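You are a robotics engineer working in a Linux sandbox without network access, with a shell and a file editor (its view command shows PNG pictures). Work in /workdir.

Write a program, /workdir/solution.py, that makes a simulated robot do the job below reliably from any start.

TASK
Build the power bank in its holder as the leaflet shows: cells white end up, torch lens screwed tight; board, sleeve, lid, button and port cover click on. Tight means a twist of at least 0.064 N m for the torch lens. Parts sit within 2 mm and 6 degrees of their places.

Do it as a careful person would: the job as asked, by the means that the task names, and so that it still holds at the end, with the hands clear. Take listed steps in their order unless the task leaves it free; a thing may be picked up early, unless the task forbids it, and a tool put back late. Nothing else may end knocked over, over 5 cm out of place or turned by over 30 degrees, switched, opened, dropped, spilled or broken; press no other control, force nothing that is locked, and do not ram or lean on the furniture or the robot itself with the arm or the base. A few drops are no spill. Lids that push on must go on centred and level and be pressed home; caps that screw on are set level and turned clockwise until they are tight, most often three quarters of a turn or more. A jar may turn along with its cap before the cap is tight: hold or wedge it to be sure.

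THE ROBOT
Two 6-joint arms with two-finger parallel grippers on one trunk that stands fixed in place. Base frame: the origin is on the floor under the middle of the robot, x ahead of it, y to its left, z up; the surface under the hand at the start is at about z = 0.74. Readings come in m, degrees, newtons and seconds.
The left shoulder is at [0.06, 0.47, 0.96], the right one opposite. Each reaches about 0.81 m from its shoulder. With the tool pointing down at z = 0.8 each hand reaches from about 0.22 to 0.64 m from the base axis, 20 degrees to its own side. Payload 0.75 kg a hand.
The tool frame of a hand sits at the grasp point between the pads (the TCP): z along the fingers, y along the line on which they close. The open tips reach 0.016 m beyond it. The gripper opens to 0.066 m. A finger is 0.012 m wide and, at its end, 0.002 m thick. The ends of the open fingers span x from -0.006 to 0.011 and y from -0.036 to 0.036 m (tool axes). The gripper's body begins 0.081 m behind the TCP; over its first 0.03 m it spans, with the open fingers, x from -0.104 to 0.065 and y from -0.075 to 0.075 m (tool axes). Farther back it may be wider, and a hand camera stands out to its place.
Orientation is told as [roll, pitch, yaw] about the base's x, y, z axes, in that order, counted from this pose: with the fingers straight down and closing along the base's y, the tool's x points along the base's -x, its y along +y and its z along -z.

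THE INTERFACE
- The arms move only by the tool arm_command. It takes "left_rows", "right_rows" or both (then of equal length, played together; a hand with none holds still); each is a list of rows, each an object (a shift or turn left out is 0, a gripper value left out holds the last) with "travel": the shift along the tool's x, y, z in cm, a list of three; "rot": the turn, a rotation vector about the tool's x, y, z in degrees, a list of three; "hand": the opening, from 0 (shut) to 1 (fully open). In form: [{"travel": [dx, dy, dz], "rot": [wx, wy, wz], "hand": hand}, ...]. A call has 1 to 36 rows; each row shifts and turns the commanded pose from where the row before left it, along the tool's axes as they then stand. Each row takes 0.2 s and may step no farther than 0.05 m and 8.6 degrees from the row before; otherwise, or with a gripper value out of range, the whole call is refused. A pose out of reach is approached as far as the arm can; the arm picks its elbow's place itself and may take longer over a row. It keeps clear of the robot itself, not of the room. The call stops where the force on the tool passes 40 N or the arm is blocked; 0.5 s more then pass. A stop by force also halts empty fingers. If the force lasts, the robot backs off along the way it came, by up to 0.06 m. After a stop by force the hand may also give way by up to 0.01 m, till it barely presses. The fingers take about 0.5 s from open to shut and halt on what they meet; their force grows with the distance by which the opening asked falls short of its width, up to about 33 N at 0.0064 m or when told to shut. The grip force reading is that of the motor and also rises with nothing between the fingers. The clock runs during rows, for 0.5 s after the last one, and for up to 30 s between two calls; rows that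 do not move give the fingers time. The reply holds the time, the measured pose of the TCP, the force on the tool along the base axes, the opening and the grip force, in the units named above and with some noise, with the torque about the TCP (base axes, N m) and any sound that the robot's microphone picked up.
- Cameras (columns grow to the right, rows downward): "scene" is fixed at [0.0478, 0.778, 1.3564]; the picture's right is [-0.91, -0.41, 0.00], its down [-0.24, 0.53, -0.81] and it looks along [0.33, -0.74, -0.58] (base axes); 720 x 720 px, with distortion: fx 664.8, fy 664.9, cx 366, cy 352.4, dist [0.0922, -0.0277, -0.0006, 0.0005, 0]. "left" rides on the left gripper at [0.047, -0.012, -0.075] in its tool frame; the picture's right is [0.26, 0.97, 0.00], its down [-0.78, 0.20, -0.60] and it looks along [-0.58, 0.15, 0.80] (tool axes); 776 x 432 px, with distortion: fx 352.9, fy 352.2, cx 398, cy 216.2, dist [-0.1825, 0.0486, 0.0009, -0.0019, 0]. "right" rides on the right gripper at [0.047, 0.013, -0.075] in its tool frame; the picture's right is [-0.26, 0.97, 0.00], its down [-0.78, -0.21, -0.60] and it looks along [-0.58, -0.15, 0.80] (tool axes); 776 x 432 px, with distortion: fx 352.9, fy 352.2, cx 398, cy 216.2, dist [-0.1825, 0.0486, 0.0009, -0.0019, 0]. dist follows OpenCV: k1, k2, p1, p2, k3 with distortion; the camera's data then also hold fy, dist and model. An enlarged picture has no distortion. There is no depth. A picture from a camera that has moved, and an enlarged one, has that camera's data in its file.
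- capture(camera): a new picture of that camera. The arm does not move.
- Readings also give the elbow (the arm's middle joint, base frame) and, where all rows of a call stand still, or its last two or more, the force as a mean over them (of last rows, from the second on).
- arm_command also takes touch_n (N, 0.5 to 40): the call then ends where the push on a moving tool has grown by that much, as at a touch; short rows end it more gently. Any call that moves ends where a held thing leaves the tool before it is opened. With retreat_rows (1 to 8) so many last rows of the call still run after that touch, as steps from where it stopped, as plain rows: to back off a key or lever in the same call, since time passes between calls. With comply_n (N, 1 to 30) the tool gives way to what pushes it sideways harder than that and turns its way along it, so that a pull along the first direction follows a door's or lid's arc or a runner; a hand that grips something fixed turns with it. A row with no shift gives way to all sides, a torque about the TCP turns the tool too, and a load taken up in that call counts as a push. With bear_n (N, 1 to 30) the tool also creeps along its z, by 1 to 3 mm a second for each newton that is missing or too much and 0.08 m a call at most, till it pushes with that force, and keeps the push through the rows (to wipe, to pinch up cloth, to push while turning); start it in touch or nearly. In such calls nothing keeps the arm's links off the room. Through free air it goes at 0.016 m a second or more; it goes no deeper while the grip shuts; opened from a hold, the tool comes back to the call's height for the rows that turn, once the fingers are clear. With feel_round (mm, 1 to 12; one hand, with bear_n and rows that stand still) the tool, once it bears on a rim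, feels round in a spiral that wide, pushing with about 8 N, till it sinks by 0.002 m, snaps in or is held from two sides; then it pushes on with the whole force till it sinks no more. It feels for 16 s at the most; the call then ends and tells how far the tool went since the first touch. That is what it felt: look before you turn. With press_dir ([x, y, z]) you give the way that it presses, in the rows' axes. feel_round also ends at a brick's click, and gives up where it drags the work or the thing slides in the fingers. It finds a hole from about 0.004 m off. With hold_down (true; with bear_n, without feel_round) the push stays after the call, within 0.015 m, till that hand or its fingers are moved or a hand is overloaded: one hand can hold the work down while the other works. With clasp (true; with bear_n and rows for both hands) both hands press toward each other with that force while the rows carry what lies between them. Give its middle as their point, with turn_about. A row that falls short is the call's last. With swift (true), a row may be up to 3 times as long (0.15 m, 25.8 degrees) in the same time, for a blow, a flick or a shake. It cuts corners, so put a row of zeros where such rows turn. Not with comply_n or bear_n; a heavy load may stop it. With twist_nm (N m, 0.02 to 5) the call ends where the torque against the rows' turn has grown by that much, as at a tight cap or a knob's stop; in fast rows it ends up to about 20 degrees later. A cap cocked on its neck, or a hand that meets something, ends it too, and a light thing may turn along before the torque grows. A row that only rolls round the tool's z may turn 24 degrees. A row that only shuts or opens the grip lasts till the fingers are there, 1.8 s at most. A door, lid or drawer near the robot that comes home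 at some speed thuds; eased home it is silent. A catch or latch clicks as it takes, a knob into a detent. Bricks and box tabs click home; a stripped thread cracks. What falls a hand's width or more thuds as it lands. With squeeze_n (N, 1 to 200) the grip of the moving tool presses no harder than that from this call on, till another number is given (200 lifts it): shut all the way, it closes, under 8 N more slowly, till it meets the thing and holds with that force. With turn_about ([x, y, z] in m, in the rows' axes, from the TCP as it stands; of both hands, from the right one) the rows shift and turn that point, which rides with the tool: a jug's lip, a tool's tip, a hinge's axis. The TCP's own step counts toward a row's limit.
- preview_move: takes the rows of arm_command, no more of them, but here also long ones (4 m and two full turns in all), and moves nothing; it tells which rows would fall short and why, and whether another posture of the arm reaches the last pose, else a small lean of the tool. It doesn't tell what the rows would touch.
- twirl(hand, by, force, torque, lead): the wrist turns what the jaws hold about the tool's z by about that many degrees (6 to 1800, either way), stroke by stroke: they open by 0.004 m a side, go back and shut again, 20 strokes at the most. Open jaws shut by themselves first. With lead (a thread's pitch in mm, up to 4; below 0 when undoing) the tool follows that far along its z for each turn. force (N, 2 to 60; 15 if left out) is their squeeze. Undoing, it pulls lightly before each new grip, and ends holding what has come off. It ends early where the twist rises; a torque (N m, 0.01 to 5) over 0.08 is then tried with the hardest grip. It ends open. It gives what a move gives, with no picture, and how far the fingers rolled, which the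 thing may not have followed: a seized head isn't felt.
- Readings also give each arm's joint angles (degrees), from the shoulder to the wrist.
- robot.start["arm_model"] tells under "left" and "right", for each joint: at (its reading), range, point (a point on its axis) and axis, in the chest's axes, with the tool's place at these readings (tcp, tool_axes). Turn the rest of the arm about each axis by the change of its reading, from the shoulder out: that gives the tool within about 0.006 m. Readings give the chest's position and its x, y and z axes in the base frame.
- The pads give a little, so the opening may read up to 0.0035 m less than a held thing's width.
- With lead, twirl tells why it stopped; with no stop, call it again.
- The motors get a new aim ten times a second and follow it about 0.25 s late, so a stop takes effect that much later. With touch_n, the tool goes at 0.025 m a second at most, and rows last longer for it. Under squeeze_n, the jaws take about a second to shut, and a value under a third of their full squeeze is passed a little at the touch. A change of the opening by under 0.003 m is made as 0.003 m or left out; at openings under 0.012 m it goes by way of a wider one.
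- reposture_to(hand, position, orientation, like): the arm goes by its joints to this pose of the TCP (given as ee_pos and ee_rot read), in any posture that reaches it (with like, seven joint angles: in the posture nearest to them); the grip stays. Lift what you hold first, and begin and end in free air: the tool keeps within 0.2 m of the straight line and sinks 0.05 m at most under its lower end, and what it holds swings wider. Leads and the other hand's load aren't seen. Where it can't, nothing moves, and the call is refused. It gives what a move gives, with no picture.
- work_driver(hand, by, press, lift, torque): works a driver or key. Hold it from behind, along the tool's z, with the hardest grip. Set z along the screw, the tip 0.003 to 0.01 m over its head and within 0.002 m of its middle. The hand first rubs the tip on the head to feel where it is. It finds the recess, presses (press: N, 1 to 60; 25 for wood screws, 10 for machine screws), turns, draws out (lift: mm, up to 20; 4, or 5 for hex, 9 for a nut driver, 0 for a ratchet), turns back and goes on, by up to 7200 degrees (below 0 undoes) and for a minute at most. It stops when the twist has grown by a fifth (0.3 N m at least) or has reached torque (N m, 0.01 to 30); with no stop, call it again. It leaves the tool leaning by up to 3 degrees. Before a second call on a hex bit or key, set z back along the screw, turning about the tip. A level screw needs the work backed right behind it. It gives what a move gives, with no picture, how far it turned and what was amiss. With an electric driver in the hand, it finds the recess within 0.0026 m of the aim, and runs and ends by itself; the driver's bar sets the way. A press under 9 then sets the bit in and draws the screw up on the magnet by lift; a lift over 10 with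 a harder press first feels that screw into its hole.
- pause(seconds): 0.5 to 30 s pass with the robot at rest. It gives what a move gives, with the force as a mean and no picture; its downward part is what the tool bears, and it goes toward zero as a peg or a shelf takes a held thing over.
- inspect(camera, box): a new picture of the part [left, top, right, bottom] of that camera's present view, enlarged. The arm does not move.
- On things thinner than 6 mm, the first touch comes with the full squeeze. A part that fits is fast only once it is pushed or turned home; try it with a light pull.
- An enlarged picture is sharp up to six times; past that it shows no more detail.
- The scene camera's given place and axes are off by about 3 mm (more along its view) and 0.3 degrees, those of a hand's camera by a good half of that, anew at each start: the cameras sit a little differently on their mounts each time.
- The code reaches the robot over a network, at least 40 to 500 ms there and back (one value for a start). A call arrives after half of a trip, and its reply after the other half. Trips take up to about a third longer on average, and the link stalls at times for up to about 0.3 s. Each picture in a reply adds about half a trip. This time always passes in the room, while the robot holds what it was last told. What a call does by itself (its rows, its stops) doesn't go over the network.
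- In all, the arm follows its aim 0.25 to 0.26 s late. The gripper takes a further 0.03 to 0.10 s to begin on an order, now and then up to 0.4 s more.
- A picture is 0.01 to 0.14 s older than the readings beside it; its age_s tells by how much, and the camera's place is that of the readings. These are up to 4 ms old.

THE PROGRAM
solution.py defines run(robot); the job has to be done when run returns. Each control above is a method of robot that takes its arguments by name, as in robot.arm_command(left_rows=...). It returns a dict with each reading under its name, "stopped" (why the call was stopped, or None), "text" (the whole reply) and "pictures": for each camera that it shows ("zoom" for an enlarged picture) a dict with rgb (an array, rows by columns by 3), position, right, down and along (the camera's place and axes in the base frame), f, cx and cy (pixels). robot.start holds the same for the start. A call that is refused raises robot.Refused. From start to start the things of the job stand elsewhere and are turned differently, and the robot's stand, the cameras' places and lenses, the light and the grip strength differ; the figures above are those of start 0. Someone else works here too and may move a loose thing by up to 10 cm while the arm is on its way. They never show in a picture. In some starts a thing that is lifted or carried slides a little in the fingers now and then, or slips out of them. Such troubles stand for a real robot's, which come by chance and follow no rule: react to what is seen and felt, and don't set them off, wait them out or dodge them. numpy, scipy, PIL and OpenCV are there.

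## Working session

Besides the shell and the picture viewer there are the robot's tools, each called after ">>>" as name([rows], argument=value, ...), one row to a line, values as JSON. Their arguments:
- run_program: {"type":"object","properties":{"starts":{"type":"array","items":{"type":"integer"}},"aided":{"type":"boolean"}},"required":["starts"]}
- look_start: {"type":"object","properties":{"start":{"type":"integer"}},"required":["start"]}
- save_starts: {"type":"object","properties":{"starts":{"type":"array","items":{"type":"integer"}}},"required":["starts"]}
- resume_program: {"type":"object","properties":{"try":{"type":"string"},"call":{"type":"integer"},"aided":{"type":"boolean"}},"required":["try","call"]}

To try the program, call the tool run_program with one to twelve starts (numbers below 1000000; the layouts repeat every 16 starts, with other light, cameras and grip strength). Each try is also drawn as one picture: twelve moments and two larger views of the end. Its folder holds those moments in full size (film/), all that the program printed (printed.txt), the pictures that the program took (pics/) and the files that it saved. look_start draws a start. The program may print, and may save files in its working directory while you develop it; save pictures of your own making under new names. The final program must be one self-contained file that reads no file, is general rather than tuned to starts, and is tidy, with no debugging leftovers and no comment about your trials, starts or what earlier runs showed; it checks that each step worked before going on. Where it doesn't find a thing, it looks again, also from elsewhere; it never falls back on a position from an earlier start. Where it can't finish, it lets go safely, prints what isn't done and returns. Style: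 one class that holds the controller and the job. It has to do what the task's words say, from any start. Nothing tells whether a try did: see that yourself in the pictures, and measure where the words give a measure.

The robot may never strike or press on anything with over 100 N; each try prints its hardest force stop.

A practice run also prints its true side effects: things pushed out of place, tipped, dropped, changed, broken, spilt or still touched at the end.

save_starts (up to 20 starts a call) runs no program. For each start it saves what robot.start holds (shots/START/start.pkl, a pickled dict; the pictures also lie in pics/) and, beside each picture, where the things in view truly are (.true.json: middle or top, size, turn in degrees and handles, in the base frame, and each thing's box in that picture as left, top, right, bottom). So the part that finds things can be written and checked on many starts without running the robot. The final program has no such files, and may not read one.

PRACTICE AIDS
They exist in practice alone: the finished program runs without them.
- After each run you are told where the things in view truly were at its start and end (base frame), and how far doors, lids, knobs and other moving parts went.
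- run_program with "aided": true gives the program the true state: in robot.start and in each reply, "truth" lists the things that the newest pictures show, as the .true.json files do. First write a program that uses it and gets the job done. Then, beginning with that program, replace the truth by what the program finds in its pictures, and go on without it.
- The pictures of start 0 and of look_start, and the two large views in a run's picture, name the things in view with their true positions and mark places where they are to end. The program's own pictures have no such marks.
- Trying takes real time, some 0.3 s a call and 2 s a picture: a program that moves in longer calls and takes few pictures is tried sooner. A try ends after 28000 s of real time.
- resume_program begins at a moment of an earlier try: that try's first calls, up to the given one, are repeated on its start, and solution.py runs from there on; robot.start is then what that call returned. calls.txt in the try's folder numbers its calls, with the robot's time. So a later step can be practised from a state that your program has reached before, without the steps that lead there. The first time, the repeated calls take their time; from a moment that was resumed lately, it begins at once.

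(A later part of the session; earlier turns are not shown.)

```bash
cd /workdir && sed -n 1,350p src/g_job.py
```

```text
    # ------------------------------------------------------------ planning

    def gaps(self, T, opening, solids):
        """How far the fingers and the gripper's body stay from the solids and the table, as shares of what they need."""
        fingers, body = apply(T, finger_points(opening)), apply(T, BODY_POINTS)
        return np.array([min(clearance(fingers, solids), fingers[:, 2].min() - TABLE + 0.005) / 0.0015,
                         min(clearance(body, solids), body[:, 2].min() - TABLE) / 0.006])

    def stance_cost(self, arm, T, opening, solids, rise):
        """What it costs to stand at T and rise from there; infinite where the arm can't or would touch something."""
        q = joints_for(arm.shoulder, T)
        if wrist_of(T)[0] < 0.2 or abs(q[3]) > 75 * DEG or not 12 * DEG < q[4] < 118 * DEG or abs(q[5]) > 167 * DEG:
            return np.inf
        spare = min(self.spare(arm, T), self.spare(arm, shifted(T, rise * UP)))
        if spare < SPARE or (gaps := self.gaps(T, opening, solids)).min() < self.least_gap:
            return np.inf
        return reach_cost(spare) + np.sum(3 / gaps ** 2) + 0.1 * q[5] ** 2 + (T[2, 1] / 0.2) ** 2

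    def obstacles(self, near, *leave_out):
        return self.solids(leave_out, near[:3, 3], 0.22) + self.fixtures

    def stances(self, arm, part, task=None, ignore=()):
        """For each grip, the cost and pose of the best stance where a task lets go of the part, or else where it stands."""
        where, rise = part.pose, 0.02
        if task:
            where, rise = shifted(self.canted(task), max(task.leave, 0) * UP), task.top + 0.008 - max(task.leave, 0)
        solids = self.obstacles(where, part, *ignore)
        found = [(np.inf, None)] * len(grips_of(part.kind))
        for roll in (0.0,) if task or KINDS[part.kind].turns == ROUND else (0.0, ROLL, -ROLL):
            extra = ROLL_COST * abs(roll) / ROLL
            for k, (grip, holds) in enumerate(zip(grips_of(part.kind), holds_of(part.kind, roll))):
                if found[k][0] > extra and (grip.precise or not (task and task.base)):
                    tools = where @ holds
                    for T in tools[(spare_reach(arm.shoulder, wrist_of(tools)) > 0) & upright_enough(tools[:, 2])]:
                        found[k] = min(found[k], (extra + self.stance_cost(arm, T, grip.opening, solids, rise), T), key=lambda s: s[0])
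        return found

    def best_carry(self, arm, part, task, starts, ends):
        """The cheapest grip with which one arm takes the part from the one set of stances to the other."""
        grips = grips_of(part.kind)
        tried = [carry.grip for carry in self.failures if carry.arm is arm]
        costs = [grip.cost + start[0] + end[0] + sum(2 * (other is grip) + (abs(other.lean - grip.lean) < 10 * DEG) for other in tried)
                 for grip, start, end in zip(grips, starts, ends)]
        best = int(np.argmin(costs))
        return Record(cost=costs[best], arm=arm, part=part, task=task, grip=grips[best], pick=starts[best][1], place=ends[best][1])

    def free_spots(self, part):
        """The poses in which a part could be put on the bare table, in the middle of the bench; a fallen one also halfway up."""
        (length, width, _), turns = KINDS[part.kind].size, KINDS[part.kind].turns
        room = 10 * (turns == ROUND)
        spots = self.free_places(part, length + room, width + room, np.arange(0, 360 / turns, 15))
        return spots + [spot for tilt in halfway(part) for spot in self.turned_spots(part, tilt)]

    def turned_spots(self, part, tilt):
        length, width, _ = np.ptp(apply(tilt, hull_points(part.kind)), axis=0) / MM
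        length = max(length, KINDS[part.kind].size[0])
        return [spot @ tilt for spot in self.free_places(part, length + 10, max(width, 40), np.arange(0, 360, 30))]

    def front(self):
        """The x of the table's edge."""
        return self.all_of("holder")[0].pose[0, 3] - 0.21

    def free_places(self, part, length, width, yaws):
        rim = raised(oblong(length + 16, width + 16, -0.8, step=8)[0], 0) * MM
        area = np.vstack([rim * share for share in (1, 0.65, 0.3)])
        spots = np.array([flat_pose(x, y, TABLE, yaw * DEG)
                          for x in self.front() + np.arange(0.03, 0.3, 0.02) for y in np.arange(-0.34, 0.41, 0.02) for yaw in yaws])
        cells = np.round((np.einsum("sij,pj->spi", spots[:, :2, :3], area) + spots[:, None, :2, 3] - PLAN[0, 0]) / PLAN_STEP).astype(int)
        return [spot for spot in spots[self.bare[cells[..., 0], cells[..., 1]].all(1)]
                if clearance(apply(spot, area) + 0.005 * UP, self.solids([part], spot[:3, 3], 0.09) + self.fixtures) > 0.002]

    def reach_costs(self, kind, spots):
        """For each arm, spot and grip, about what it costs to hold a part there."""
        holds, spots = holds_of(kind), np.reshape(spots, (-1, 4, 4))
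        wrists = np.einsum("sij,gtj->sgti", spots[:, :3, :3], wrist_of(holds)) + spots[:, None, None, :3, 3]
        usable = upright_enough(np.einsum("sj,gtjk->sgtk", spots[:, 2, :3], holds[..., :3, :3])) & (wrists[..., 0] > 0.2)
        for corner in BODY_CORNERS:
            usable &= np.einsum("sj,gtj->sgt", spots[:, 2], holds @ corner) > TABLE + 0.006
        return [reach_cost(np.where(usable, spare_reach(arm.shoulder, wrists), 0).max(-1) - 0.005) + [grip.cost for grip in grips_of(kind)]
                for arm in self.arms]

    def relay(self, part, starts, spots, ends=None, limit=np.inf, ignore=()):
        """The first half of the cheapest way by one of these spots, with the cost of the whole; None if it passes the limit."""
        if not spots:
            return None
        best, reach, spots = None, self.reach_costs(part.kind, spots), np.array(spots)
        ends = ends or [[(0.0, None)] * len(starts[0])] * 2
        first, second = (np.array([(r + [cost for cost, _ in each]).min(1) for r, each in zip(reach, stances)]) for stances in (starts, ends))
        stops = RELAY_COST + (np.maximum(self.front() + BRINK - spots[:, 0, 3], 0) / 0.04) ** 2
        hopes = first.min(0) + second.min(0) + stops
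        for tried in range(40):
            index = hopes.argmin()
            if hopes[index] + 1 >= limit or (best and tried >= 10):
                break
            giver, taker = first[:, index].argmin(), second[:, index].argmin()
            tips = np.isclose(tilt_of(spots[index]), TIPPED)
            task = changed(RECIPES["tip" if tips else "table"], base=None, offset=spots[index], tips=tips)
            there = {k: self.stances(self.arms[k], part, task, ignore) for k in {giver, taker}}
            carry = self.best_carry(self.arms[giver], part, task, starts[giver], there[giver])
            carry.then = self.best_carry(self.arms[taker], part, task, there[taker], ends[taker])
            carry.cost += stops[index] + carry.then.cost
            if carry.cost < limit:
                best, limit = carry, carry.cost
            alike = (spots[:, :3, :3] * spots[index, :3, :3]).sum((1, 2)) > 2.8
            hopes[alike & (np.linalg.norm(spots[:, :2, 3] - spots[index, :2, 3], axis=1) < 0.03)] = np.inf
        return best

    def cheapest(self, part, task, ignore=()):
        """The best first carry toward a part's place, direct or by a stop on the table."""
        starts = [self.stances(arm, part, None, ignore) for arm in self.arms]
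        ends = [self.stances(arm, part, task, ignore) for arm in self.arms]
        direct = min((self.best_carry(arm, part, task, *pair) for arm, *pair in zip(self.arms, starts, ends)), key=lambda c: c.cost)
        direct.then = direct
        if direct.cost < RELAY_COST + 1:
            return direct
        spots = self.free_spots(part)
        carry = self.relay(part, starts, spots, ends, direct.cost, ignore) or direct
        if carry.cost == np.inf and fallen(part):
            return self.righting(part, starts, spots, ignore) or direct
        return carry

    def righting(self, part, starts, spots, ignore):
        """A carry that brings a fallen part nearer to upright, or else turns it round as it lies so that this can be done."""
        anywhere = [[(0.0 if grip.precise else np.inf, None) for grip in grips_of(part.kind)]] * 2
        if carry := self.relay(part, starts, spots, anywhere, np.inf, ignore):
            return carry
        onward = [[(cost, None) for cost in costs.min(0, initial=np.inf)] for costs in self.reach_costs(part.kind, spots)]
        rest = max(rests_of(part.kind), key=lambda T: max((T @ turn)[2, :3] @ part.pose[2, :3] for turn in symmetries(part.kind)))
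        return self.relay(part, starts, self.turned_spots(part, rest), onward, np.inf, ignore)

    def plan(self, part, task):
        """The next carry that helps a part to its place: of the part itself, or of one that stands in its way; None if there is none."""
        carries = [self.cheapest(part, changed(task, cant=cant * DEG)) for cant in task.cants]
        carry = carries[np.argmin([each.cost + 0.6 * cant for each, cant in zip(carries, task.cants)])]
        if carry.cost < np.inf:
            return carry
        loose = [thing for thing in self.things if thing.kind not in ("holder", "rack") and not thing.built and thing is not part]
        wish = self.cheapest(part, task, loose)
        if wish.cost < np.inf:
            needs = [(T, each.grip.opening) for T, each in ((wish.pick, wish), (wish.then.place, wish.then)) if T is not None]
            keep_clear = np.vstack([apply(T, np.vstack([finger_points(opening), BODY_POINTS])) for T, opening in needs])
            gaps = [min(self.gaps(T, opening, placed_solids(thing)).min() for T, opening in needs) for thing in loose]
            for thing in [loose[k] for k in np.argsort(gaps) if gaps[k] < 1]:
                spots = [spot for spot in self.free_spots(thing)
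                         if np.linalg.norm(spot[:2, 3] - keep_clear[:, :2], axis=1).min() > KINDS[thing.kind].size[0] * MM / 2 + 0.03]
                if carry := self.relay(thing, [self.stances(arm, thing) for arm in self.arms], spots):
                    return carry
        return None

    def early_fetch(self):
        """A carry that brings out a part which the finished stack would hem in; None if there is no such part."""
        holder, fixtures = self.all_of("holder")[0], self.fixtures
        stack = placed_solids(Record(shape=[block(114, 51, 0, 96)], pose=holder.pose))
        for part in self.things:
            if part.kind in LATE_PARTS and np.linalg.norm((part.pose - holder.pose)[:2, 3]) < 0.14:
                now = [self.stances(arm, part) for arm in self.arms]
                self.fixtures = fixtures + stack
                later = [self.stances(arm, part) for arm in self.arms]
                first, second = (min(cost + grip.cost for each in stances for (cost, _), grip in zip(each, grips_of(part.kind)))
                                 for stances in (now, later))
                carry = self.relay(part, now, self.free_spots(part)) if second > first + RELAY_COST else None
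                self.fixtures = fixtures
                if carry:
                    return carry
        return None

    # ------------------------------------------------------------ picking

    def attach(self, arm, part, grip):
        """Enters a part in the map as held: the fingers have set it square and midway between them."""
        tool = self.tool(arm)
        meant = inverse(tool) @ likest(part.kind, part.pose, grip.pose, tool)
        square, pad = rotation(np.cross(meant[:3, 1], (0, 1, 0))), apply(meant, grip.pad)
        part.in_hand = pose(square, pad * (1, 0, 1) - square @ pad) @ inverse(tool) @ part.pose
        arm.held, arm.grip, arm.shaken = part, grip, True
        self.forget(part.slot, self.play(arm, 0.7, 0.4, 0.8, 1))

    def jostle(self, arm, task):
        """Allows for a touch having moved the held part in the fingers, and what is built."""
        if arm.held and arm.held.kind not in SMALL_PARTS:
            self.loosen(arm.held, self.play(arm, 0.2, 0.05, 0.5, 0.15))
            arm.shaken = True
        for thing in self.things:
            if thing.built and thing.kind != "tray" and task.jostle:
                thing.touched = True
                self.loosen(thing, (task.jostle if thing.kind in SWAYING else 0.12) ** 2 * spread_of((1, 1, 0.2), 0.7))

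    def detach(self, arm):
        part = arm.held
        part.in_hand = arm.held = None
        self.forget(part.slot, DROPS[0])
        return part

    def approach(self, arm, goal, opening=None):
        """Goes to a pose by way of a look from above it; goal gives that pose as the map has it."""
        self.make_room(arm)
        room = TABLE + 0.085 - apply(goal(), self.outline_points(arm, FULL_OPENING))[:, 2].min()
        self.travel(arm, self.in_reach(arm, shifted(goal(), max(room, 0) * UP)), opening)
        self.look(arm)
        if room > 0.01:
            self.slide(arm, goal())
            self.look(arm)

    def confirm(self, arm, thing):
        """Makes sure that the last picture showed a thing, looking again from a little higher if it didn't."""
        if not (thing.seen and thing.seen.good):
            self.rise(arm, 0.02)
            self.look(arm)
        if not (thing.seen and thing.seen.good):
            raise RuntimeError(f"the {thing.kind} isn't where it should be")

    def rehearse(self, carry):
        """Looks at a part's place with the empty hand, as the part will hide it."""
        solids = self.obstacles(carry.place)
        for back in np.arange(0.01, 0.1, 0.005):
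            T = shifted(carry.place, back * (UP - carry.place[:3, 2]) / 2)
            if self.gaps(T, FULL_OPENING, solids)[0] > 7:
                break
        hold = inverse(self.goal(carry.task)) @ T
        self.approach(carry.arm, lambda: self.goal(carry.task) @ hold, FULL_OPENING)

    def grasp(self, arm, part, grip, goal, **options):
        """Shuts the fingers on a part at a pose of the tool."""
        slack = (1.7, grip.leeway, 1.3, 1.8)
        if not self.steer(arm, goal, slack, tries=12) and np.abs(self.miss(arm, goal, TIP_MIDDLE) / slack_scale(slack)).max() > 3:
            raise RuntimeError(f"the fingers don't get round the {part.kind}")
        self.set_fingers(arm, 0, **options)
        arm.width = self.reply[arm.name + "_width"]
        if not (-0.003 if grip.precise else -0.005) < arm.width + 0.0012 - grip.width < 0.003:
            self.set_fingers(arm, grip.opening, squeeze_n=200)
            self.empty_grasps += 1
            raise RuntimeError(f"the fingers missed the {part.kind}")
        self.empty_grasps = 0
        self.attach(arm, part, grip)

    def pick(self, carry):
        arm, part = carry.arm, carry.part
        hold = inverse(part.pose) @ carry.pick

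        def above(height):
            T = shifted(likest(part.kind, part.pose, hold, carry.pick), -min(self.empty_grasps, 2) * 1.2 * MM * UP)
            too_low = TABLE - 0.3 * MM - apply(T, finger_points(carry.grip.opening))[:, 2].min()
            return shifted(T, height * way_out(carry.grip, T) + max(too_low, 0) * UP)

        self.approach(arm, lambda: above(0.035), carry.grip.opening)
        self.confirm(arm, part)
        self.slide(arm, above(0.006))
        self.look(arm)
        self.confirm(arm, part)
        self.grasp(arm, part, carry.grip, above(0))
        if not self.on_seat(part, carry.task):
            self.rise(arm, 0.035)
        self.look(arm)
        self.confirm(arm, part)

    # ------------------------------------------------------------ placing

    def goal(self, task):
        """The pose at which a task's part is to end: level over its base, or as given on the table."""
        if not task.base:
            return task.offset
        entry = task.base.pose @ shifted(task.offset, task.entry * UP)
        return flat_pose(*(entry[:3, 3] - task.entry * UP), yaw_of(entry))

    def canted(self, task):
        """A task's goal, tilted about the edge that is next to the robot."""
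        return nudged(self.goal(task), np.array([0, 0, 0.022 * np.sin(task.cant), 0, -task.cant, 0]))

    def within(self, part, task, slack):
        """Whether a part stands at its goal within the slack."""
        miss = difference(part.pose, likest(part.kind, self.goal(task), np.eye(4), part.pose))
        return np.abs(miss / slack_scale(slack)).max() < 1

    def on_seat(self, part, task):
        """Whether a part that snaps on stands where it only has to be worked home."""
        return self.threaded(part, task) or (task.force and self.within(part, task, ON_SEAT))

    def threaded(self, part, task):
        """Whether a part stands round the one that it has to pass, which it would drag along if it were pulled off."""
        return task and task.over and self.within(part, task, (8, task.top / MM - 3, 10, 10))

    def above(self, carry, height):
        """The tool's pose that holds the part so high over its goal."""
        return likest(carry.part.kind, shifted(self.canted(carry.task), height * UP), inverse(carry.part.in_hand), carry.place)

    def height(self, carry):
        """How far the part stands above its goal."""
        return carry.part.pose[2, 3] - self.canted(carry.task)[2, 3]

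    def hover(self, carry, height):
        """Takes a look with the held part at a height above its goal."""
        self.slide(carry.arm, self.above(carry, height), 0.006)
        self.look(carry.arm)

    def land(self, carry, height, attempt=0, depth=0.004):
        """Sets the held part down on what it meets at a height above its goal, farther round with each attempt; gives its miss."""
        arm, point = carry.arm, carry.part.in_hand[:3, 3]
        goal = shifted(self.above(carry, height), rot_z(2.4 * attempt)[:, 0] * 0.4 * MM * np.sqrt(max(attempt - 2, 0)))
        self.tap(arm, goal, point, depth)
        self.jostle(arm, carry.task)
        return self.miss(arm, goal, point) * LEVEL

    def lower(self, carry, line, to):
        """Lowers the held part, harder where it sticks, till the tool is so high above a pose; tells whether it got there."""
        arm, point, stalls = carry.arm, carry.part.in_hand[:3, 3], 0
        while (height := self.height(carry)) > to + 0.002 and stalls < 3:
            goal = shifted(line, max(height - 0.006, to - 0.002) * UP)
            self.slide(arm, goal, 0.003, lead=2.5 * stalls * self.strain(arm, point))
            self.jostle(arm, carry.task)
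            if self.height(carry) > height - 0.002:
                stalls += 1
            elif stalls:
                stalls -= 1
            else:
                self.correct(arm, self.miss(arm, goal, point), point)
        return stalls < 3

    def enter(self, carry, rim, depth):
        """Works the held part past a rim and on down to a depth, both as heights above its goal."""
        landings, sunk = [rim], False
        for attempt in range(36):
            if sunk or attempt % 3 == 0:
                self.hover(carry, rim + 0.006)
            level = np.clip(np.median(landings), rim - 0.003, rim)
            miss = self.land(carry, level, attempt)
            landings.append(self.height(carry))
            sunk, trim = landings[-1] < level - SUNK, carry.arm.trim
            if sunk and self.lower(carry, shifted(self.tool(carry.arm), -landings[-1] * UP), depth):
                return
            carry.arm.trim = trim
            self.correct(carry.arm, miss, carry.part.in_hand[:3, 3])
        raise RuntimeError(f"the {carry.part.kind} doesn't go in")

    def centre(self, carry, height):
        """Sets the held part down again and again till it stands right over its goal."""
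        for attempt in range(30):
            if attempt % 6 == 0:
                self.hover(carry, height + 0.006)
            miss = self.land(carry, height)
            if np.abs(miss / slack_scale(carry.task.slack)).max() < 1 + attempt / 20:
                return
            self.correct(carry.arm, miss, carry.part.in_hand[:3, 3])
        raise RuntimeError(f"the {carry.part.kind} can't be centred")

    def engage(self, carry, beside, inside):
        """Sets the held part down again and again till it is in a close fit, and pushes it home if it snaps."""
        arm, task, pushed = carry.arm, carry.task, True
        mark, highest = carry.part.in_hand[:3, 3], -np.inf
        for attempt in range(16 if task.over else 36):
            if pushed or attempt % 4 == 0:
```

```bash
cd /workdir && sed -n 350,697p src/g_job.py
```

```text
            if pushed or attempt % 4 == 0:
                self.hover(carry, beside + 0.006)
            point, gate = carry.part.in_hand[:3, 3], (beside + inside) / 2 + min(attempt, 14) * 0.1 * MM
            miss = self.land(carry, beside, max(attempt - 4, 0), 0.006)
            off = np.abs(miss / slack_scale(task.slack)).max()
            highest = max(highest, apply(self.reading(arm), mark)[2])
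            pushed = centred = off < 1.2 + 0.05 * attempt
            if centred and self.height(carry) > gate:
                self.push(arm, task, 9, point)
            sunk = apply(self.reading(arm), mark)[2] < highest - 0.55 * (beside - inside) and self.height(carry) < beside - MM
            if (centred and self.height(carry) < gate) or (sunk and off < 3.5):
                pushed, highest = True, -np.inf
                self.push(arm, task, task.force, point, 0.0025)
                if not task.force:
                    return
                if not self.snapped and self.height(carry) < inside + (0.5 + 0.1 * attempt) * MM:
                    self.look(arm)
                    if tilt_of(carry.part.pose) < 3 * DEG:
                        return
            if self.snapped:
                return
            self.correct(arm, miss, point)
        raise RuntimeError(f"the {carry.part.kind} doesn't go on")

    def push(self, arm, task, force, point, travel=0.02):
        """Presses straight down on a point, harder step by step, till something snaps in or the point slides away."""
        q, start, strain = self.joints(arm), apply(self.tool(arm), point), self.strain(arm, point)
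        for level in np.arange(force % 6 + 6, force + 1, 6):
            drive = np.clip(2 * level * strain / looseness(arm.shoulder, q)[1], -1, 1) * (1 - SHOULDER / 2)
            if (self.snapped or self.send(arm, [self.aim_for(arm, q + level * strain, drive)] * 3)
                    or np.linalg.norm((way := apply(self.tool(arm), point) - start)[:2]) > 0.003 or -way[2] > travel):
                break
        self.send(arm, [self.aim_for(arm, self.joints(arm) + 3 * strain)] * 2)
        self.jostle(arm, task)

    def bring_down(self, carry):
        """Carries the held part over its goal, and down round the part that it has to pass."""
        task, first = carry.task, carry
        if task.over:
            guide = self.all_of(task.over)[0]
            offset = pose(None, (self.goal(task) - guide.pose)[2, 3] * UP)
            first = changed(carry, task=changed(task, base=guide, offset=offset, entry=task.top))
            self.watched.append(guide)
        self.approach(carry.arm, lambda: self.above(first, task.top + 0.015))
        if task.base:
            self.confirm(carry.arm, carry.part)
            if self.spare(carry.arm, self.above(carry, task.entry)) < -0.003:
                raise RuntimeError(f"the {carry.part.kind} is held too askew to reach its place")
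        if task.over:
            self.steer(carry.arm, self.above(first, task.top + 0.005), (1, 2, 0.8, 0.8), carry.part.in_hand[:3, 3])
            self.enter(first, task.top, task.top - 0.008)
            self.lower(carry, self.above(carry, 0), task.rim + 0.005)

    def place(self, carry):
        """Brings the held part to its goal and lets go of it."""
        arm, part, task = carry.arm, carry.part, carry.task
        if not self.on_seat(part, task):
            self.bring_down(carry)
        if task.rim and self.height(carry) > task.rim - 0.005:
            self.enter(carry, task.rim, task.leave if task.seat is None else task.seat[0] + 0.005)
        if task.seat is not None and task.seat[0] > task.seat[1]:
            self.engage(carry, *task.seat)
        elif task.seat is not None:
            self.centre(carry, task.seat[0])
        elif not task.rim:
            self.hover(carry, task.leave + 0.004)
            self.steer(arm, self.above(carry, task.leave), task.slack, part.in_hand[:3, 3], 20)
        pushed_home = self.snapped
        self.release(arm, task, 0.03)
        if task.tips:
            self.remove(part)
            self.search(part.kind, [flat_pose(*task.offset[:2, 3], TABLE, yaw_of(task.offset))])
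        else:
            self.look(arm)
            self.confirm(arm, part)
        if self.snapped and not pushed_home and task.spot is not None:
            self.press(part, task)

    def release(self, arm, task, rise):
        """Lets go and rises; the map then has the part at its goal, about as surely as what it stands on."""
        self.set_fingers(arm, arm.grip.opening - 0.002, squeeze_n=200)
        part = self.detach(arm)
        part.pose = self.goal(task)
        self.forget(part.slot, LET_GO)
        if task.base:
            self.tie(part, task.base, LET_GO)
        self.rise(arm, rise, way=way_out(arm.grip, self.tool(arm)))

    # ------------------------------------------------------------ finishing off

    def touch(self, part, spot):
        """Sets shut fingertips down on a spot of a part; gives the arm, and the point of its tool that touches."""
        solids = self.obstacles(part.pose, part)

        def point(R):
            return TIP_MIDDLE - (TIP_HALF_WIDTH * np.clip(R[2, 0] / 0.1, -1, 1), 0, 0)

        def above(R, height):
            return pose(R, apply(part.pose, spot) + height * UP - R @ point(R))

        options = [(self.stance_cost(arm, above(R, 0.002), 0, solids, 0.02) + (lean / 16) ** 2, arm, R) for arm in self.arms
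                   for lean in LEANS for R in [rot_z(yaw * DEG) @ DOWN @ rot_y(lean * DEG) for yaw in range(0, 360, 15)]]
        cost, arm, R = min(options, key=lambda option: option[0])
        if cost == np.inf:
            raise RuntimeError(f"no hand can touch the {part.kind}")
        self.approach(arm, lambda: above(R, 0.025), 0.03)
        self.slide(arm, above(R, 0.01), 0.006, opening=0)
        self.steer(arm, above(R, 0.005), (1, 1.5, 2, 3), point(R))
        self.tap(arm, above(R, 0), point(R), depth=0.004)
        return arm, point(R)

    def look_again(self, arm, part):
        """Lifts the fingertips off a part and sees where that now stands."""
        self.rise(arm, 0.03)
        self.set_fingers(arm, 0.05)
        self.loosen(part, spread_of((1.5, 1.5, 3), (3, 3, 1.5)))
        self.look(arm)
        self.confirm(arm, part)

    def press(self, part, task):
        """Presses a part home with the shut fingers."""
        arm, point = self.touch(part, task.spot)
        snapped, self.snapped = self.snapped, False
        self.push(arm, task, task.force, point)
        self.snapped |= snapped
        self.look_again(arm, part)

    def drag(self, part, spot, by):
        """Draws a part along under the shut fingers."""
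        arm, _ = self.touch(part, spot)
        self.slide(arm, shifted(self.tool(arm), by - 0.005 * UP), 0.002)
        self.look_again(arm, part)

    def coax(self, part, task):
        """Draws a plate off the rim on which it has caught, by the spot that is farthest from its place."""
        goal = likest(part.kind, self.goal(task), np.eye(4), part.pose)
        spots = grid_points((0, -32, 32), (0, -9, 9), KINDS[part.kind].size[2])
        misses = apply(goal, spots) - apply(part.pose, spots)
        worst = np.argmax(np.linalg.norm(misses, axis=1) - 0.03 * np.linalg.norm(spots, axis=1))
        downhill = part.pose[:3, 2] * (1, 1, 0)
        self.drag(part, spots[worst], misses[worst] * (1.5, 1.5, 0) + 0.006 * downhill / max(np.linalg.norm(downhill), 0.05))

    def best_stroke(self, part):
        """The arm, the grip and the pose to begin at, for the longest stroke that turns a round part."""
        solids = self.obstacles(part.pose, part)
        strokes = []
        for arm in self.arms:
            for grip, holds in zip(grips_of(part.kind), holds_of(part.kind)):
                tools = flat_pose(*part.pose[:3, 3]) @ holds[::-1]
                costs = np.array([self.stance_cost(arm, T, grip.opening, solids, 0.008) for T in tools])
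                for first, T in enumerate(tools):
                    worst = np.maximum.accumulate(np.roll(costs, -first)[:9])
                    strokes.append((min(worst[1:] + grip.cost - np.arange(8) * 1.5), arm, grip, T))
        return min(strokes, key=lambda stroke: stroke[0])[1:]

    def stroke(self, arm, task):
        """Turns the held part clockwise as far as the arm can; gives the angle, and whether the twist ended it."""
        part, start, axis = arm.held, self.tool(arm), self.goal(task)[:3, 3]
        solids = self.obstacles(part.pose, part)
        centred = likest(part.kind, flat_pose(*axis[:2], part.pose[2, 3]), inverse(part.in_hand), start)
        path = []
        for angle in np.arange(1, 25) * -5 * DEG:
            T = pose(None, axis) @ flat_pose(0, 0, 0, angle) @ pose(None, -axis) @ centred
            if path and self.stance_cost(arm, shifted(T, 0.003 * UP), arm.grip.opening, solids, 0.005) == np.inf:
                break
            path.append(shifted(T, -0.002 * UP))
        stopped = self.follow(arm, path, twist_nm=TWIST)
        return -difference(self.tool(arm), start)[5], stopped

    def screw(self, part, task):
        """Turns a part on its neck till the twist stops two strokes in a row, or it is down and the fingers only slip round it."""
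        arm, grip, start = self.best_stroke(part)
        hold = inverse(flat_pose(*part.pose[:3, 3])) @ start

        def above(height):
            goal = self.goal(task)[:3, 3]
            return flat_pose(*goal[:2], goal[2] + np.clip(part.pose[2, 3] - goal[2], 0, task.seat[1]) + height) @ hold

        self.approach(arm, lambda: above(0.02), grip.opening)
        turned, stops = 0.0, 0
        for _ in range(60):
            self.grasp(arm, part, grip, above(0), squeeze_n=SCREW_SQUEEZE * max(1, turned / (900 * DEG)))
            angle, stopped = self.stroke(arm, task)
            self.release(arm, task, 0.02)
            turned, stops = turned + angle, stops + 1 if stopped else 0
            if stops >= 2 and angle < 30 * DEG:
                return True
            self.follow(arm, self.way(arm, self.tool(arm), above(0.02)), grip.opening)
            self.look(arm)
            if turned > MOST_TURN or not self.within(part, task, ON_NECK):
                break
        return self.within(part, task, SCREWED_DOWN)

    def secure(self, part, task):
        """Finishes off a part if it stands at its place; tells whether it is now as it should be."""
        if part.kind == "lens":
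            return self.within(part, task, ON_NECK) and self.screw(part, task)
        if task.force:
            for _ in range(2):
                if not self.snapped and task.spot is not None and self.on_seat(part, task):
                    self.press(part, task)
            return self.snapped and self.within(part, task, NEAR)
        for _ in range(6):
            if part.kind == "blue" and self.within(part, task, NEAR) and not self.within(part, task, HOME):
                self.coax(part, task)
        return self.within(part, task, CELL_HOME if part.kind == "cell" else HOME)

    # ------------------------------------------------------------ the job

    def free_hands(self, task=None):
        """Puts down what a hand still holds, on the table if it comes away freely, and lifts both hands clear."""
        for arm in self.arms:
            try:
                if (part := arm.held) and not self.threaded(part, task):
                    self.rise(arm, max(TABLE + 0.115 - part.pose[2, 3], 0.01), 0.006)
                    starts = [[(0.0 if other is arm and grip is arm.grip else np.inf, None) for grip in grips_of(part.kind)] for other in self.arms]
                    if carry := self.relay(part, starts, self.free_spots(part)):
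                        self.place(carry)
            except RuntimeError as trouble:
                print(f"While putting it aside: {trouble}.")
            if arm.held:
                self.slide(arm, shifted(self.tool(arm), self.settled(arm.held)[:3, 3] - arm.held.pose[:3, 3]), 0.006, opening=0)
                self.set_fingers(arm, arm.grip.opening, squeeze_n=200)
                self.detach(arm)
            if self.tool(arm)[2, 3] < TABLE + 0.15:
                self.rise(arm, 0.035)

    def settled(self, part):
        """Where a part would come to rest if it sank straight down."""
        points, solids, drop = apply(part.pose, hull_points(part.kind)), self.solids([part]), 0.0
        while points[:, 2].min() - drop > TABLE + MM and clearance(points - drop * UP, solids) > -0.5 * MM:
            drop += MM
        return shifted(part.pose, -drop * UP)

    def loose_parts(self, kind, task):
        """The parts of a kind that are still to be fitted, the nearest first and those that have fallen beside the holder last."""
        while all(thing.built for thing in self.all_of(kind)):
            self.search(kind)
        goal = self.goal(task)[:3, 3]

        def order(thing):
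            distance = np.linalg.norm((middle_of(kind, thing.pose) - goal)[:2])
            return fallen(thing) and distance > 0.07, distance

        return sorted((thing for thing in self.all_of(kind) if not thing.built), key=order)

    def at_goal(self, part, task, distance=0.016):
        return part.kind == task.kind and np.linalg.norm((part.pose - self.goal(task))[:2, 3]) < distance

    def guesses(self, part, task):
        """Where a part that has got out of hand may have come to rest."""
        goal = self.goal(task)
        if not self.at_goal(part, task, 0.03):
            return [self.settled(part)]
        return [shifted(goal, 0.002 * UP), self.settled(part), shifted(goal, task.entry * UP)]

    def install(self, kind, base, at):
        """Takes one step after another, by where the map has the part, till that is in its place; gives the part."""
        task = changed(RECIPES[kind], kind=kind, base=self.all_of(base)[0], offset=pose(None, np.array(at) * MM))
        self.snapped, self.failures, self.least_gap, troubles = False, [], 1.0, 0
        for _ in range(24):
            parts = self.loose_parts(kind, task)
            part, carry = parts[0], None
            try:
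                self.watched = [part, task.base]
                if self.secure(part, task):
                    part.built = True
                    return part
                if self.at_goal(part, task):
                    parts = [part]
                carry = (kind == "deep" and self.early_fetch()) or next(filter(None, (self.plan(each, task) for each in parts)), None)
                if not carry:
                    self.least_gap = TIGHT_GAP
                    raise RuntimeError(f"no hand can bring the {kind} to its place")
                part = carry.part
                self.watched = [part, task.base]
                if carry.task.base and (kind, carry.arm.name) not in self.rehearsed:
                    self.rehearse(carry)
                    self.rehearsed.add((kind, carry.arm.name))
                else:
                    self.pick(carry)
                    self.snapped = False
                    self.place(carry)
            except (RuntimeError, self.robot.Refused) as trouble:
                print(f"Trying again: {trouble}.")
                self.failures += [carry] if carry else []
                self.free_hands(task)
                if (troubles := troubles + 1) > 7 or self.reply["t"] > MOST_TIME:
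                    break
                self.remove(part)
                self.search(part.kind, self.guesses(part, task))
        raise LookupError(f"the {kind} couldn't be fitted")

    def absent_cells(self):
        """Looks at the cells in their frame from all round; drops from the map and gives those that aren't there."""
        cells = self.watched = self.all_of("cell")
        for cell in cells:
            self.loosen(cell, spread_of(1, 1))
        views = self.look_round(middle_of("deep", self.all_of("deep")[0].pose) + 0.04 * UP)
        for view in views:
            self.place_view(view)
        absent = [cell for cell in cells if sum(self.vote(view, cell, self.examine(view, cell)) for view in views) < 0]
        for cell in absent:
            self.remove(cell)
        return absent

    def take_stock(self):
        """Maps the bench, with the holder's length along the robot's -y and the tray as a thing that has some play in it."""
        self.survey(SIGNS)
        if self.missing("holder"):
            self.search("holder")
        holder = self.all_of("holder")[0]
        holder.pose, holder.shape = holder.pose @ flat_pose(0, 0, 0, np.pi * (holder.pose[1, 0] > 0)), BARE_HOLDER
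        tray = self.add_thing("tray", holder.pose, 0)
        tray.built = True
        self.tie(tray, holder, spread_of((0.5, 0.5, 0.05), (0.05, 0.05, 0.3)))

    def build(self):
        steps, checks = list(STEPS), 0
        try:
            self.take_stock()
            while steps:
                self.install(*steps[0]).step = steps[0]
                self.cover_up(steps.pop(0)[0])
                if steps and steps[0][0] == "shallow":
                    steps[:0] = [cell.step for cell in self.absent_cells()]
                    if (checks := checks + 1) > 4:
                        raise LookupError("the cells don't stay in their frame")
            print("The power bank is built.")
        except (LookupError, RuntimeError, self.robot.Refused) as trouble:
            print(f"Giving up: {trouble}. Not fitted: {', '.join(step[0] for step in steps)}.")
            self.free_hands()
        for arm in self.arms:
            self.park(arm)

    def cover_up(self, kind):
        """Drops from the map what the part that has just been fitted hides or makes hard to tell."""
        if kind == "sleeve":
            self.things = [thing for thing in self.things if not thing.built or thing.kind == "sleeve"]
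        if kind == "lid":
            self.all_of("lid")[0].shape = FITTED_LID
        for below in self.things:
            if below.kind in {"deep": ("tray",), "shallow": ("deep", "cell"), "lid": ("sleeve",)}.get(kind, ()):
                below.shape = [piece for piece in below.shape if piece.kind == "solid"]


def run(robot):
    Builder(robot).build()
```

```bash
cd /workdir && cat src/e_find.py
```

```text
# ---------------------------------------------------------------- finding things by colour

TABLE = 0.74
PLAN_STEP = 0.002
PLAN = np.stack(np.meshgrid(np.arange(0.12, 0.86, PLAN_STEP), np.arange(-0.64, 0.64, PLAN_STEP), indexing="ij"), -1)

# Log brightness, red over green and green over blue, against the table's wood, with their tolerances.
COLOURS = {
    "wood": ((-0.1, 0.0, 0.0), (0.3, 0.055, 0.075)),
    "blue": ((-0.3, -0.53, -0.78), (0.35, 0.12, 0.14)),
    "red": ((-0.3, 0.73, -0.25), (0.4, 0.2, 0.16)),
    "orange": ((-0.4, 0.36, 0.35), (0.7, 0.14, 0.22)),
    "green": ((-0.5, -0.82, -0.08), (0.45, 0.2, 0.12)),
    "white": ((0.55, -0.24, -0.35), (0.2, 0.08, 0.08)),
    "pale": ((0.25, -0.23, -0.31), (0.25, 0.07, 0.08)),
    "grey": ((0.0, -0.28, -0.45), (0.25, 0.07, 0.09)),
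    "navy": ((-1.1, -0.42, -0.65), (0.5, 0.17, 0.17)),
    "black": ((-1.1, -0.25, -0.41), (0.4, 0.1, 0.11)),
}


def wood_colour(views):
    """The log colour of the table, which fills most of the upper part of these pictures."""
    level = np.log(np.vstack([view.rgb[:140:3, ::3].reshape(-1, 3) for view in views]) + 8.0)
    wood = np.log([158, 125, 84])
    for width in (0.2, 0.1, 0.06):
        hue = np.diff(level - wood, axis=1)
        near = (np.abs(hue) < width).all(1) & (np.abs((level - wood).mean(1)) < 0.6)
        if near.any():
            wood = np.median(level[near], axis=0)
    return wood


def colour_match(view, colour):
    """For each pixel that the fingers leave free, how well it has the colour (0 to 1)."""
    if view.tones is None:
        coarse = np.stack(np.meshgrid(np.arange(2, view.size[0], 4.0), np.arange(2, view.size[1], 4.0)), -1)
        hidden = blocked(to_rays(view, coarse).reshape(-1, 3), np.zeros(3), view.screens).reshape(coarse.shape[:2])
        level = np.log(cv2.GaussianBlur(view.rgb.astype(np.float32), (0, 0), 0.7) + 8) - view.wood
        tones = np.dstack([level.mean(-1), -np.diff(level, axis=-1)])
        tones[cv2.resize(hidden.astype(np.uint8), tuple(map(int, view.size))) > 0] = 2
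        view.tones = np.clip(np.round(tones * 64) + 128, 0, 255).astype(np.uint8)
    centre, tolerance = COLOURS[colour]
    table = ((((np.arange(256)[:, None] - 128) / 64 - centre) / tolerance) ** 2).astype(np.float32)
    distance = cv2.transform(cv2.LUT(view.tones, table[None]), np.ones((1, 3), np.float32))
    return 1 / (1 + (distance / 5) ** 2)


def from_above(view, colour, height):
    """The colour's match over the plan of the table, for what lies at a height above it."""
    coarse = PLAN[1::5, 1::5] + PLAN_STEP
    pixels = project(view, np.dstack([coarse, np.full(coarse.shape[:2], TABLE + height)])).astype(np.float32)
    pixels = cv2.resize(pixels, (5 * pixels.shape[1], 5 * pixels.shape[0]))[:PLAN.shape[0], :PLAN.shape[1]]
    return cv2.remap(colour_match(view, colour), pixels, None, cv2.INTER_LINEAR, borderMode=cv2.BORDER_CONSTANT, borderValue=0)


def stencil(length, width, yaw, sign):
    """Weights over the plan's grid that count for an oblong (a disc where both sizes are equal) and against its surroundings."""
    radius = int(np.hypot(length + 12, width + 12) * MM / PLAN_STEP / 2) + 1
    steps = np.arange(-radius, radius + 1) * PLAN_STEP / MM
    xy = np.stack(np.meshgrid(steps, steps, indexing="ij"), -1) @ rot_z(yaw)[:2, :2]
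    outside = np.linalg.norm(xy, axis=-1) - length / 2 if length == width else (np.abs(xy) - (length / 2, width / 2)).max(-1)

    def within(distance):
        return np.clip(0.5 - distance * MM / PLAN_STEP, 0, 1)

    body = within(outside) - sign.hollow * within(outside + 4)
    against = [within(outside - 6) - within(outside)]
    if sign.dots:
        against.append(within(np.linalg.norm(xy[:, :, None] - HOLES, axis=-1).min(-1) - sign.dots / 2))
        body -= against[-1]
    return (body / body.sum() - sum(0.6 * part / part.sum() for part in against)).astype(np.float32)


def patches(view, sign, most):
    """The places and turns at which a picture best shows a sign."""
    layers = [from_above(view, colour, height * MM) for colour, height, _, _ in sign.patches]
    rows, columns = np.nonzero(layers[0] > 0.5)
    if len(rows) < 5:
        return []
    box = np.s_[max(rows.min() - 40, 0):rows.max() + 40, max(columns.min() - 40, 0):columns.max() + 40]
    yaws = [0.0] if all(length == width for _, _, length, width in sign.patches) else np.arange(0, np.pi, 10 * DEG)
    scores = np.array([np.mean([cv2.filter2D(layer[box], -1, stencil(length, width, yaw, sign), borderType=cv2.BORDER_CONSTANT)
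                                for layer, (_, _, length, width) in zip(layers, sign.patches)], axis=0) for yaw in yaws])
    best, found = scores.max(0), []
    while len(found) < most and best.max() > 0.25:
        at = np.unravel_index(best.argmax(), best.shape)
        found.append(Record(score=best[at], place=PLAN[box][at], yaw=yaws[scores[(slice(None),) + at].argmax()]))
        best[np.linalg.norm(PLAN[box] - found[-1].place, axis=-1) < 0.75 * sign.patches[0][3] * MM] = 0
    return found


def sign(*patches, foot=0.0, rise=1.5, tilt=1.0, turn=8, hollow=False, dots=0, rest=np.eye(4), propped=False):
    """How a thing shows from above: (colour, height, length, width) of its patches, and how it may stand, in mm and degrees."""
    return Record(patches=patches, hollow=hollow, dots=dots, foot=TABLE + foot * MM, rest=rest, turn=turn, propped=propped,
                  spread=spread_of((30, 30, rise), (tilt, tilt, turn)))


def lying_signs(kind):
    """How a dropped part shows in each of the ways in which it may lie, perhaps propped on something."""
    for rest in rests_of(kind):
        if tilt_of(rest) == 0:
            yield changed(SIGNS[kind], spread=SIGNS[kind].spread + spread_of((0, 0, 5), (6, 6, 0)), propped=True)
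        elif not np.isclose(tilt_of(rest), TIPPED):
            length, width, height = np.round(np.ptp(apply(rest, hull_points(kind)), axis=0) / MM)
            colour = {"sleeve": "blue", "lens": "grey"}.get(kind, SIGNS[kind].patches[0][0])
            turn = 8 if length == width else max(8, 600 / length)
            yield sign((colour, height, length, width), foot=1, rise=5, tilt=6, turn=turn, rest=rest, propped=True)


SIGNS = {
    "deep": sign(("orange", 24, 107, 44), ("orange", 0, 107, 44)),
    "blue": sign(("blue", 12, 106, 43), foot=11, rise=5),
    "red": sign(("red", 12, 100, 38), foot=11, rise=5),
    "holder": sign(("black", 14, 111, 48), rise=0.1, tilt=0.1),
    "shallow": sign(("white", 10, 107, 44), dots=10),
    "rack": sign(("pale", 17, 184, 76), rise=0.3, tilt=0.3),
    "sleeve": sign(("navy", 79, 114, 51), ("navy", 4, 114, 51), hollow=True),
    "lid": sign(("black", 13, 114, 51)),
    "board": sign(("green", 9, 96, 38), foot=3, rise=4, tilt=3),
    "cell": sign(("white", 67, 14, 14), ("green", 45, 18, 18), ("green", 28, 18, 18), foot=2, rise=2.5, tilt=0.7),
    "lens": sign(("white", 12, 22, 22)),
    "button": sign(("red", 7, 13, 13)),
    "cover": sign(("grey", 8, 28, 20)),
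}

ROOM_STEP = 0.003
ROOM = np.stack(np.meshgrid(*[np.arange(-40, 41)] * 2, np.arange(1, 40), indexing="ij"), -1) * ROOM_STEP
UPENDED = pose(rot_y(np.pi), (0, 0, 0.0646))


def pointing(axes):
    """Rotations that turn z into the given directions and keep y level."""
    level = unit(np.cross(UP, axes) + (0, 1e-9, 0))
    return np.stack([np.cross(level, axes), level, axes], -1)


def best_rod(volume):
    """The score, middle and direction of the cell that best fills what scores high in a volume over the ROOM's grid."""
    random = np.random.default_rng(0)
    inside = np.vstack([raised(np.vstack([circles(12, count=6)[0], (0, 0)]), z) for z in np.linspace(-28, 28, 9)]) * MM
    smooth = uniform_filter(volume, 4)
    middles = ROOM.reshape(-1, 3)[np.argsort(-smooth.ravel())[:600]]
    axes = np.zeros_like(middles)
    for shift, turn in zip(np.geomspace(0.005, 0.0005, 10), np.r_[1, np.geomspace(0.3, 0.015, 9)]):
        picks = random.integers(len(middles), size=3000)
        middles, axes = middles[picks] + shift * random.normal(size=(3000, 3)), unit(axes[picks] + turn * random.normal(size=(3000, 3)))
        points = middles[:, None] + np.einsum("hij,pj->hpi", pointing(axes), inside)
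        scores = map_coordinates(volume, np.moveaxis(points - ROOM[0, 0, 0], -1, 0) / ROOM_STEP, order=1, cval=-1).mean(1)
        best = np.argsort(-scores)[:60]
        middles, axes = middles[best], axes[best]
    return scores.max(), middles[0], axes[0]


def whiteness(view, kind, where, others):
    """How white a picture shows the top of a cell or of the lens; None if it doesn't show it."""
    ring = apply(where, raised(circles(11, count=12)[0], KINDS[kind].size[2] + 0.5) * MM)
    pixels = project(view, ring)
    if unit(view.pose[:3, 3] - ring[0]) @ where[:3, 2] < 0.3 or not in_picture(view, pixels).all() or out_of_sight(view, ring, others).any():
        return None
    return np.median((np.log(sample(view.rgb, pixels) + 8.0) - view.wood).mean(1))
```

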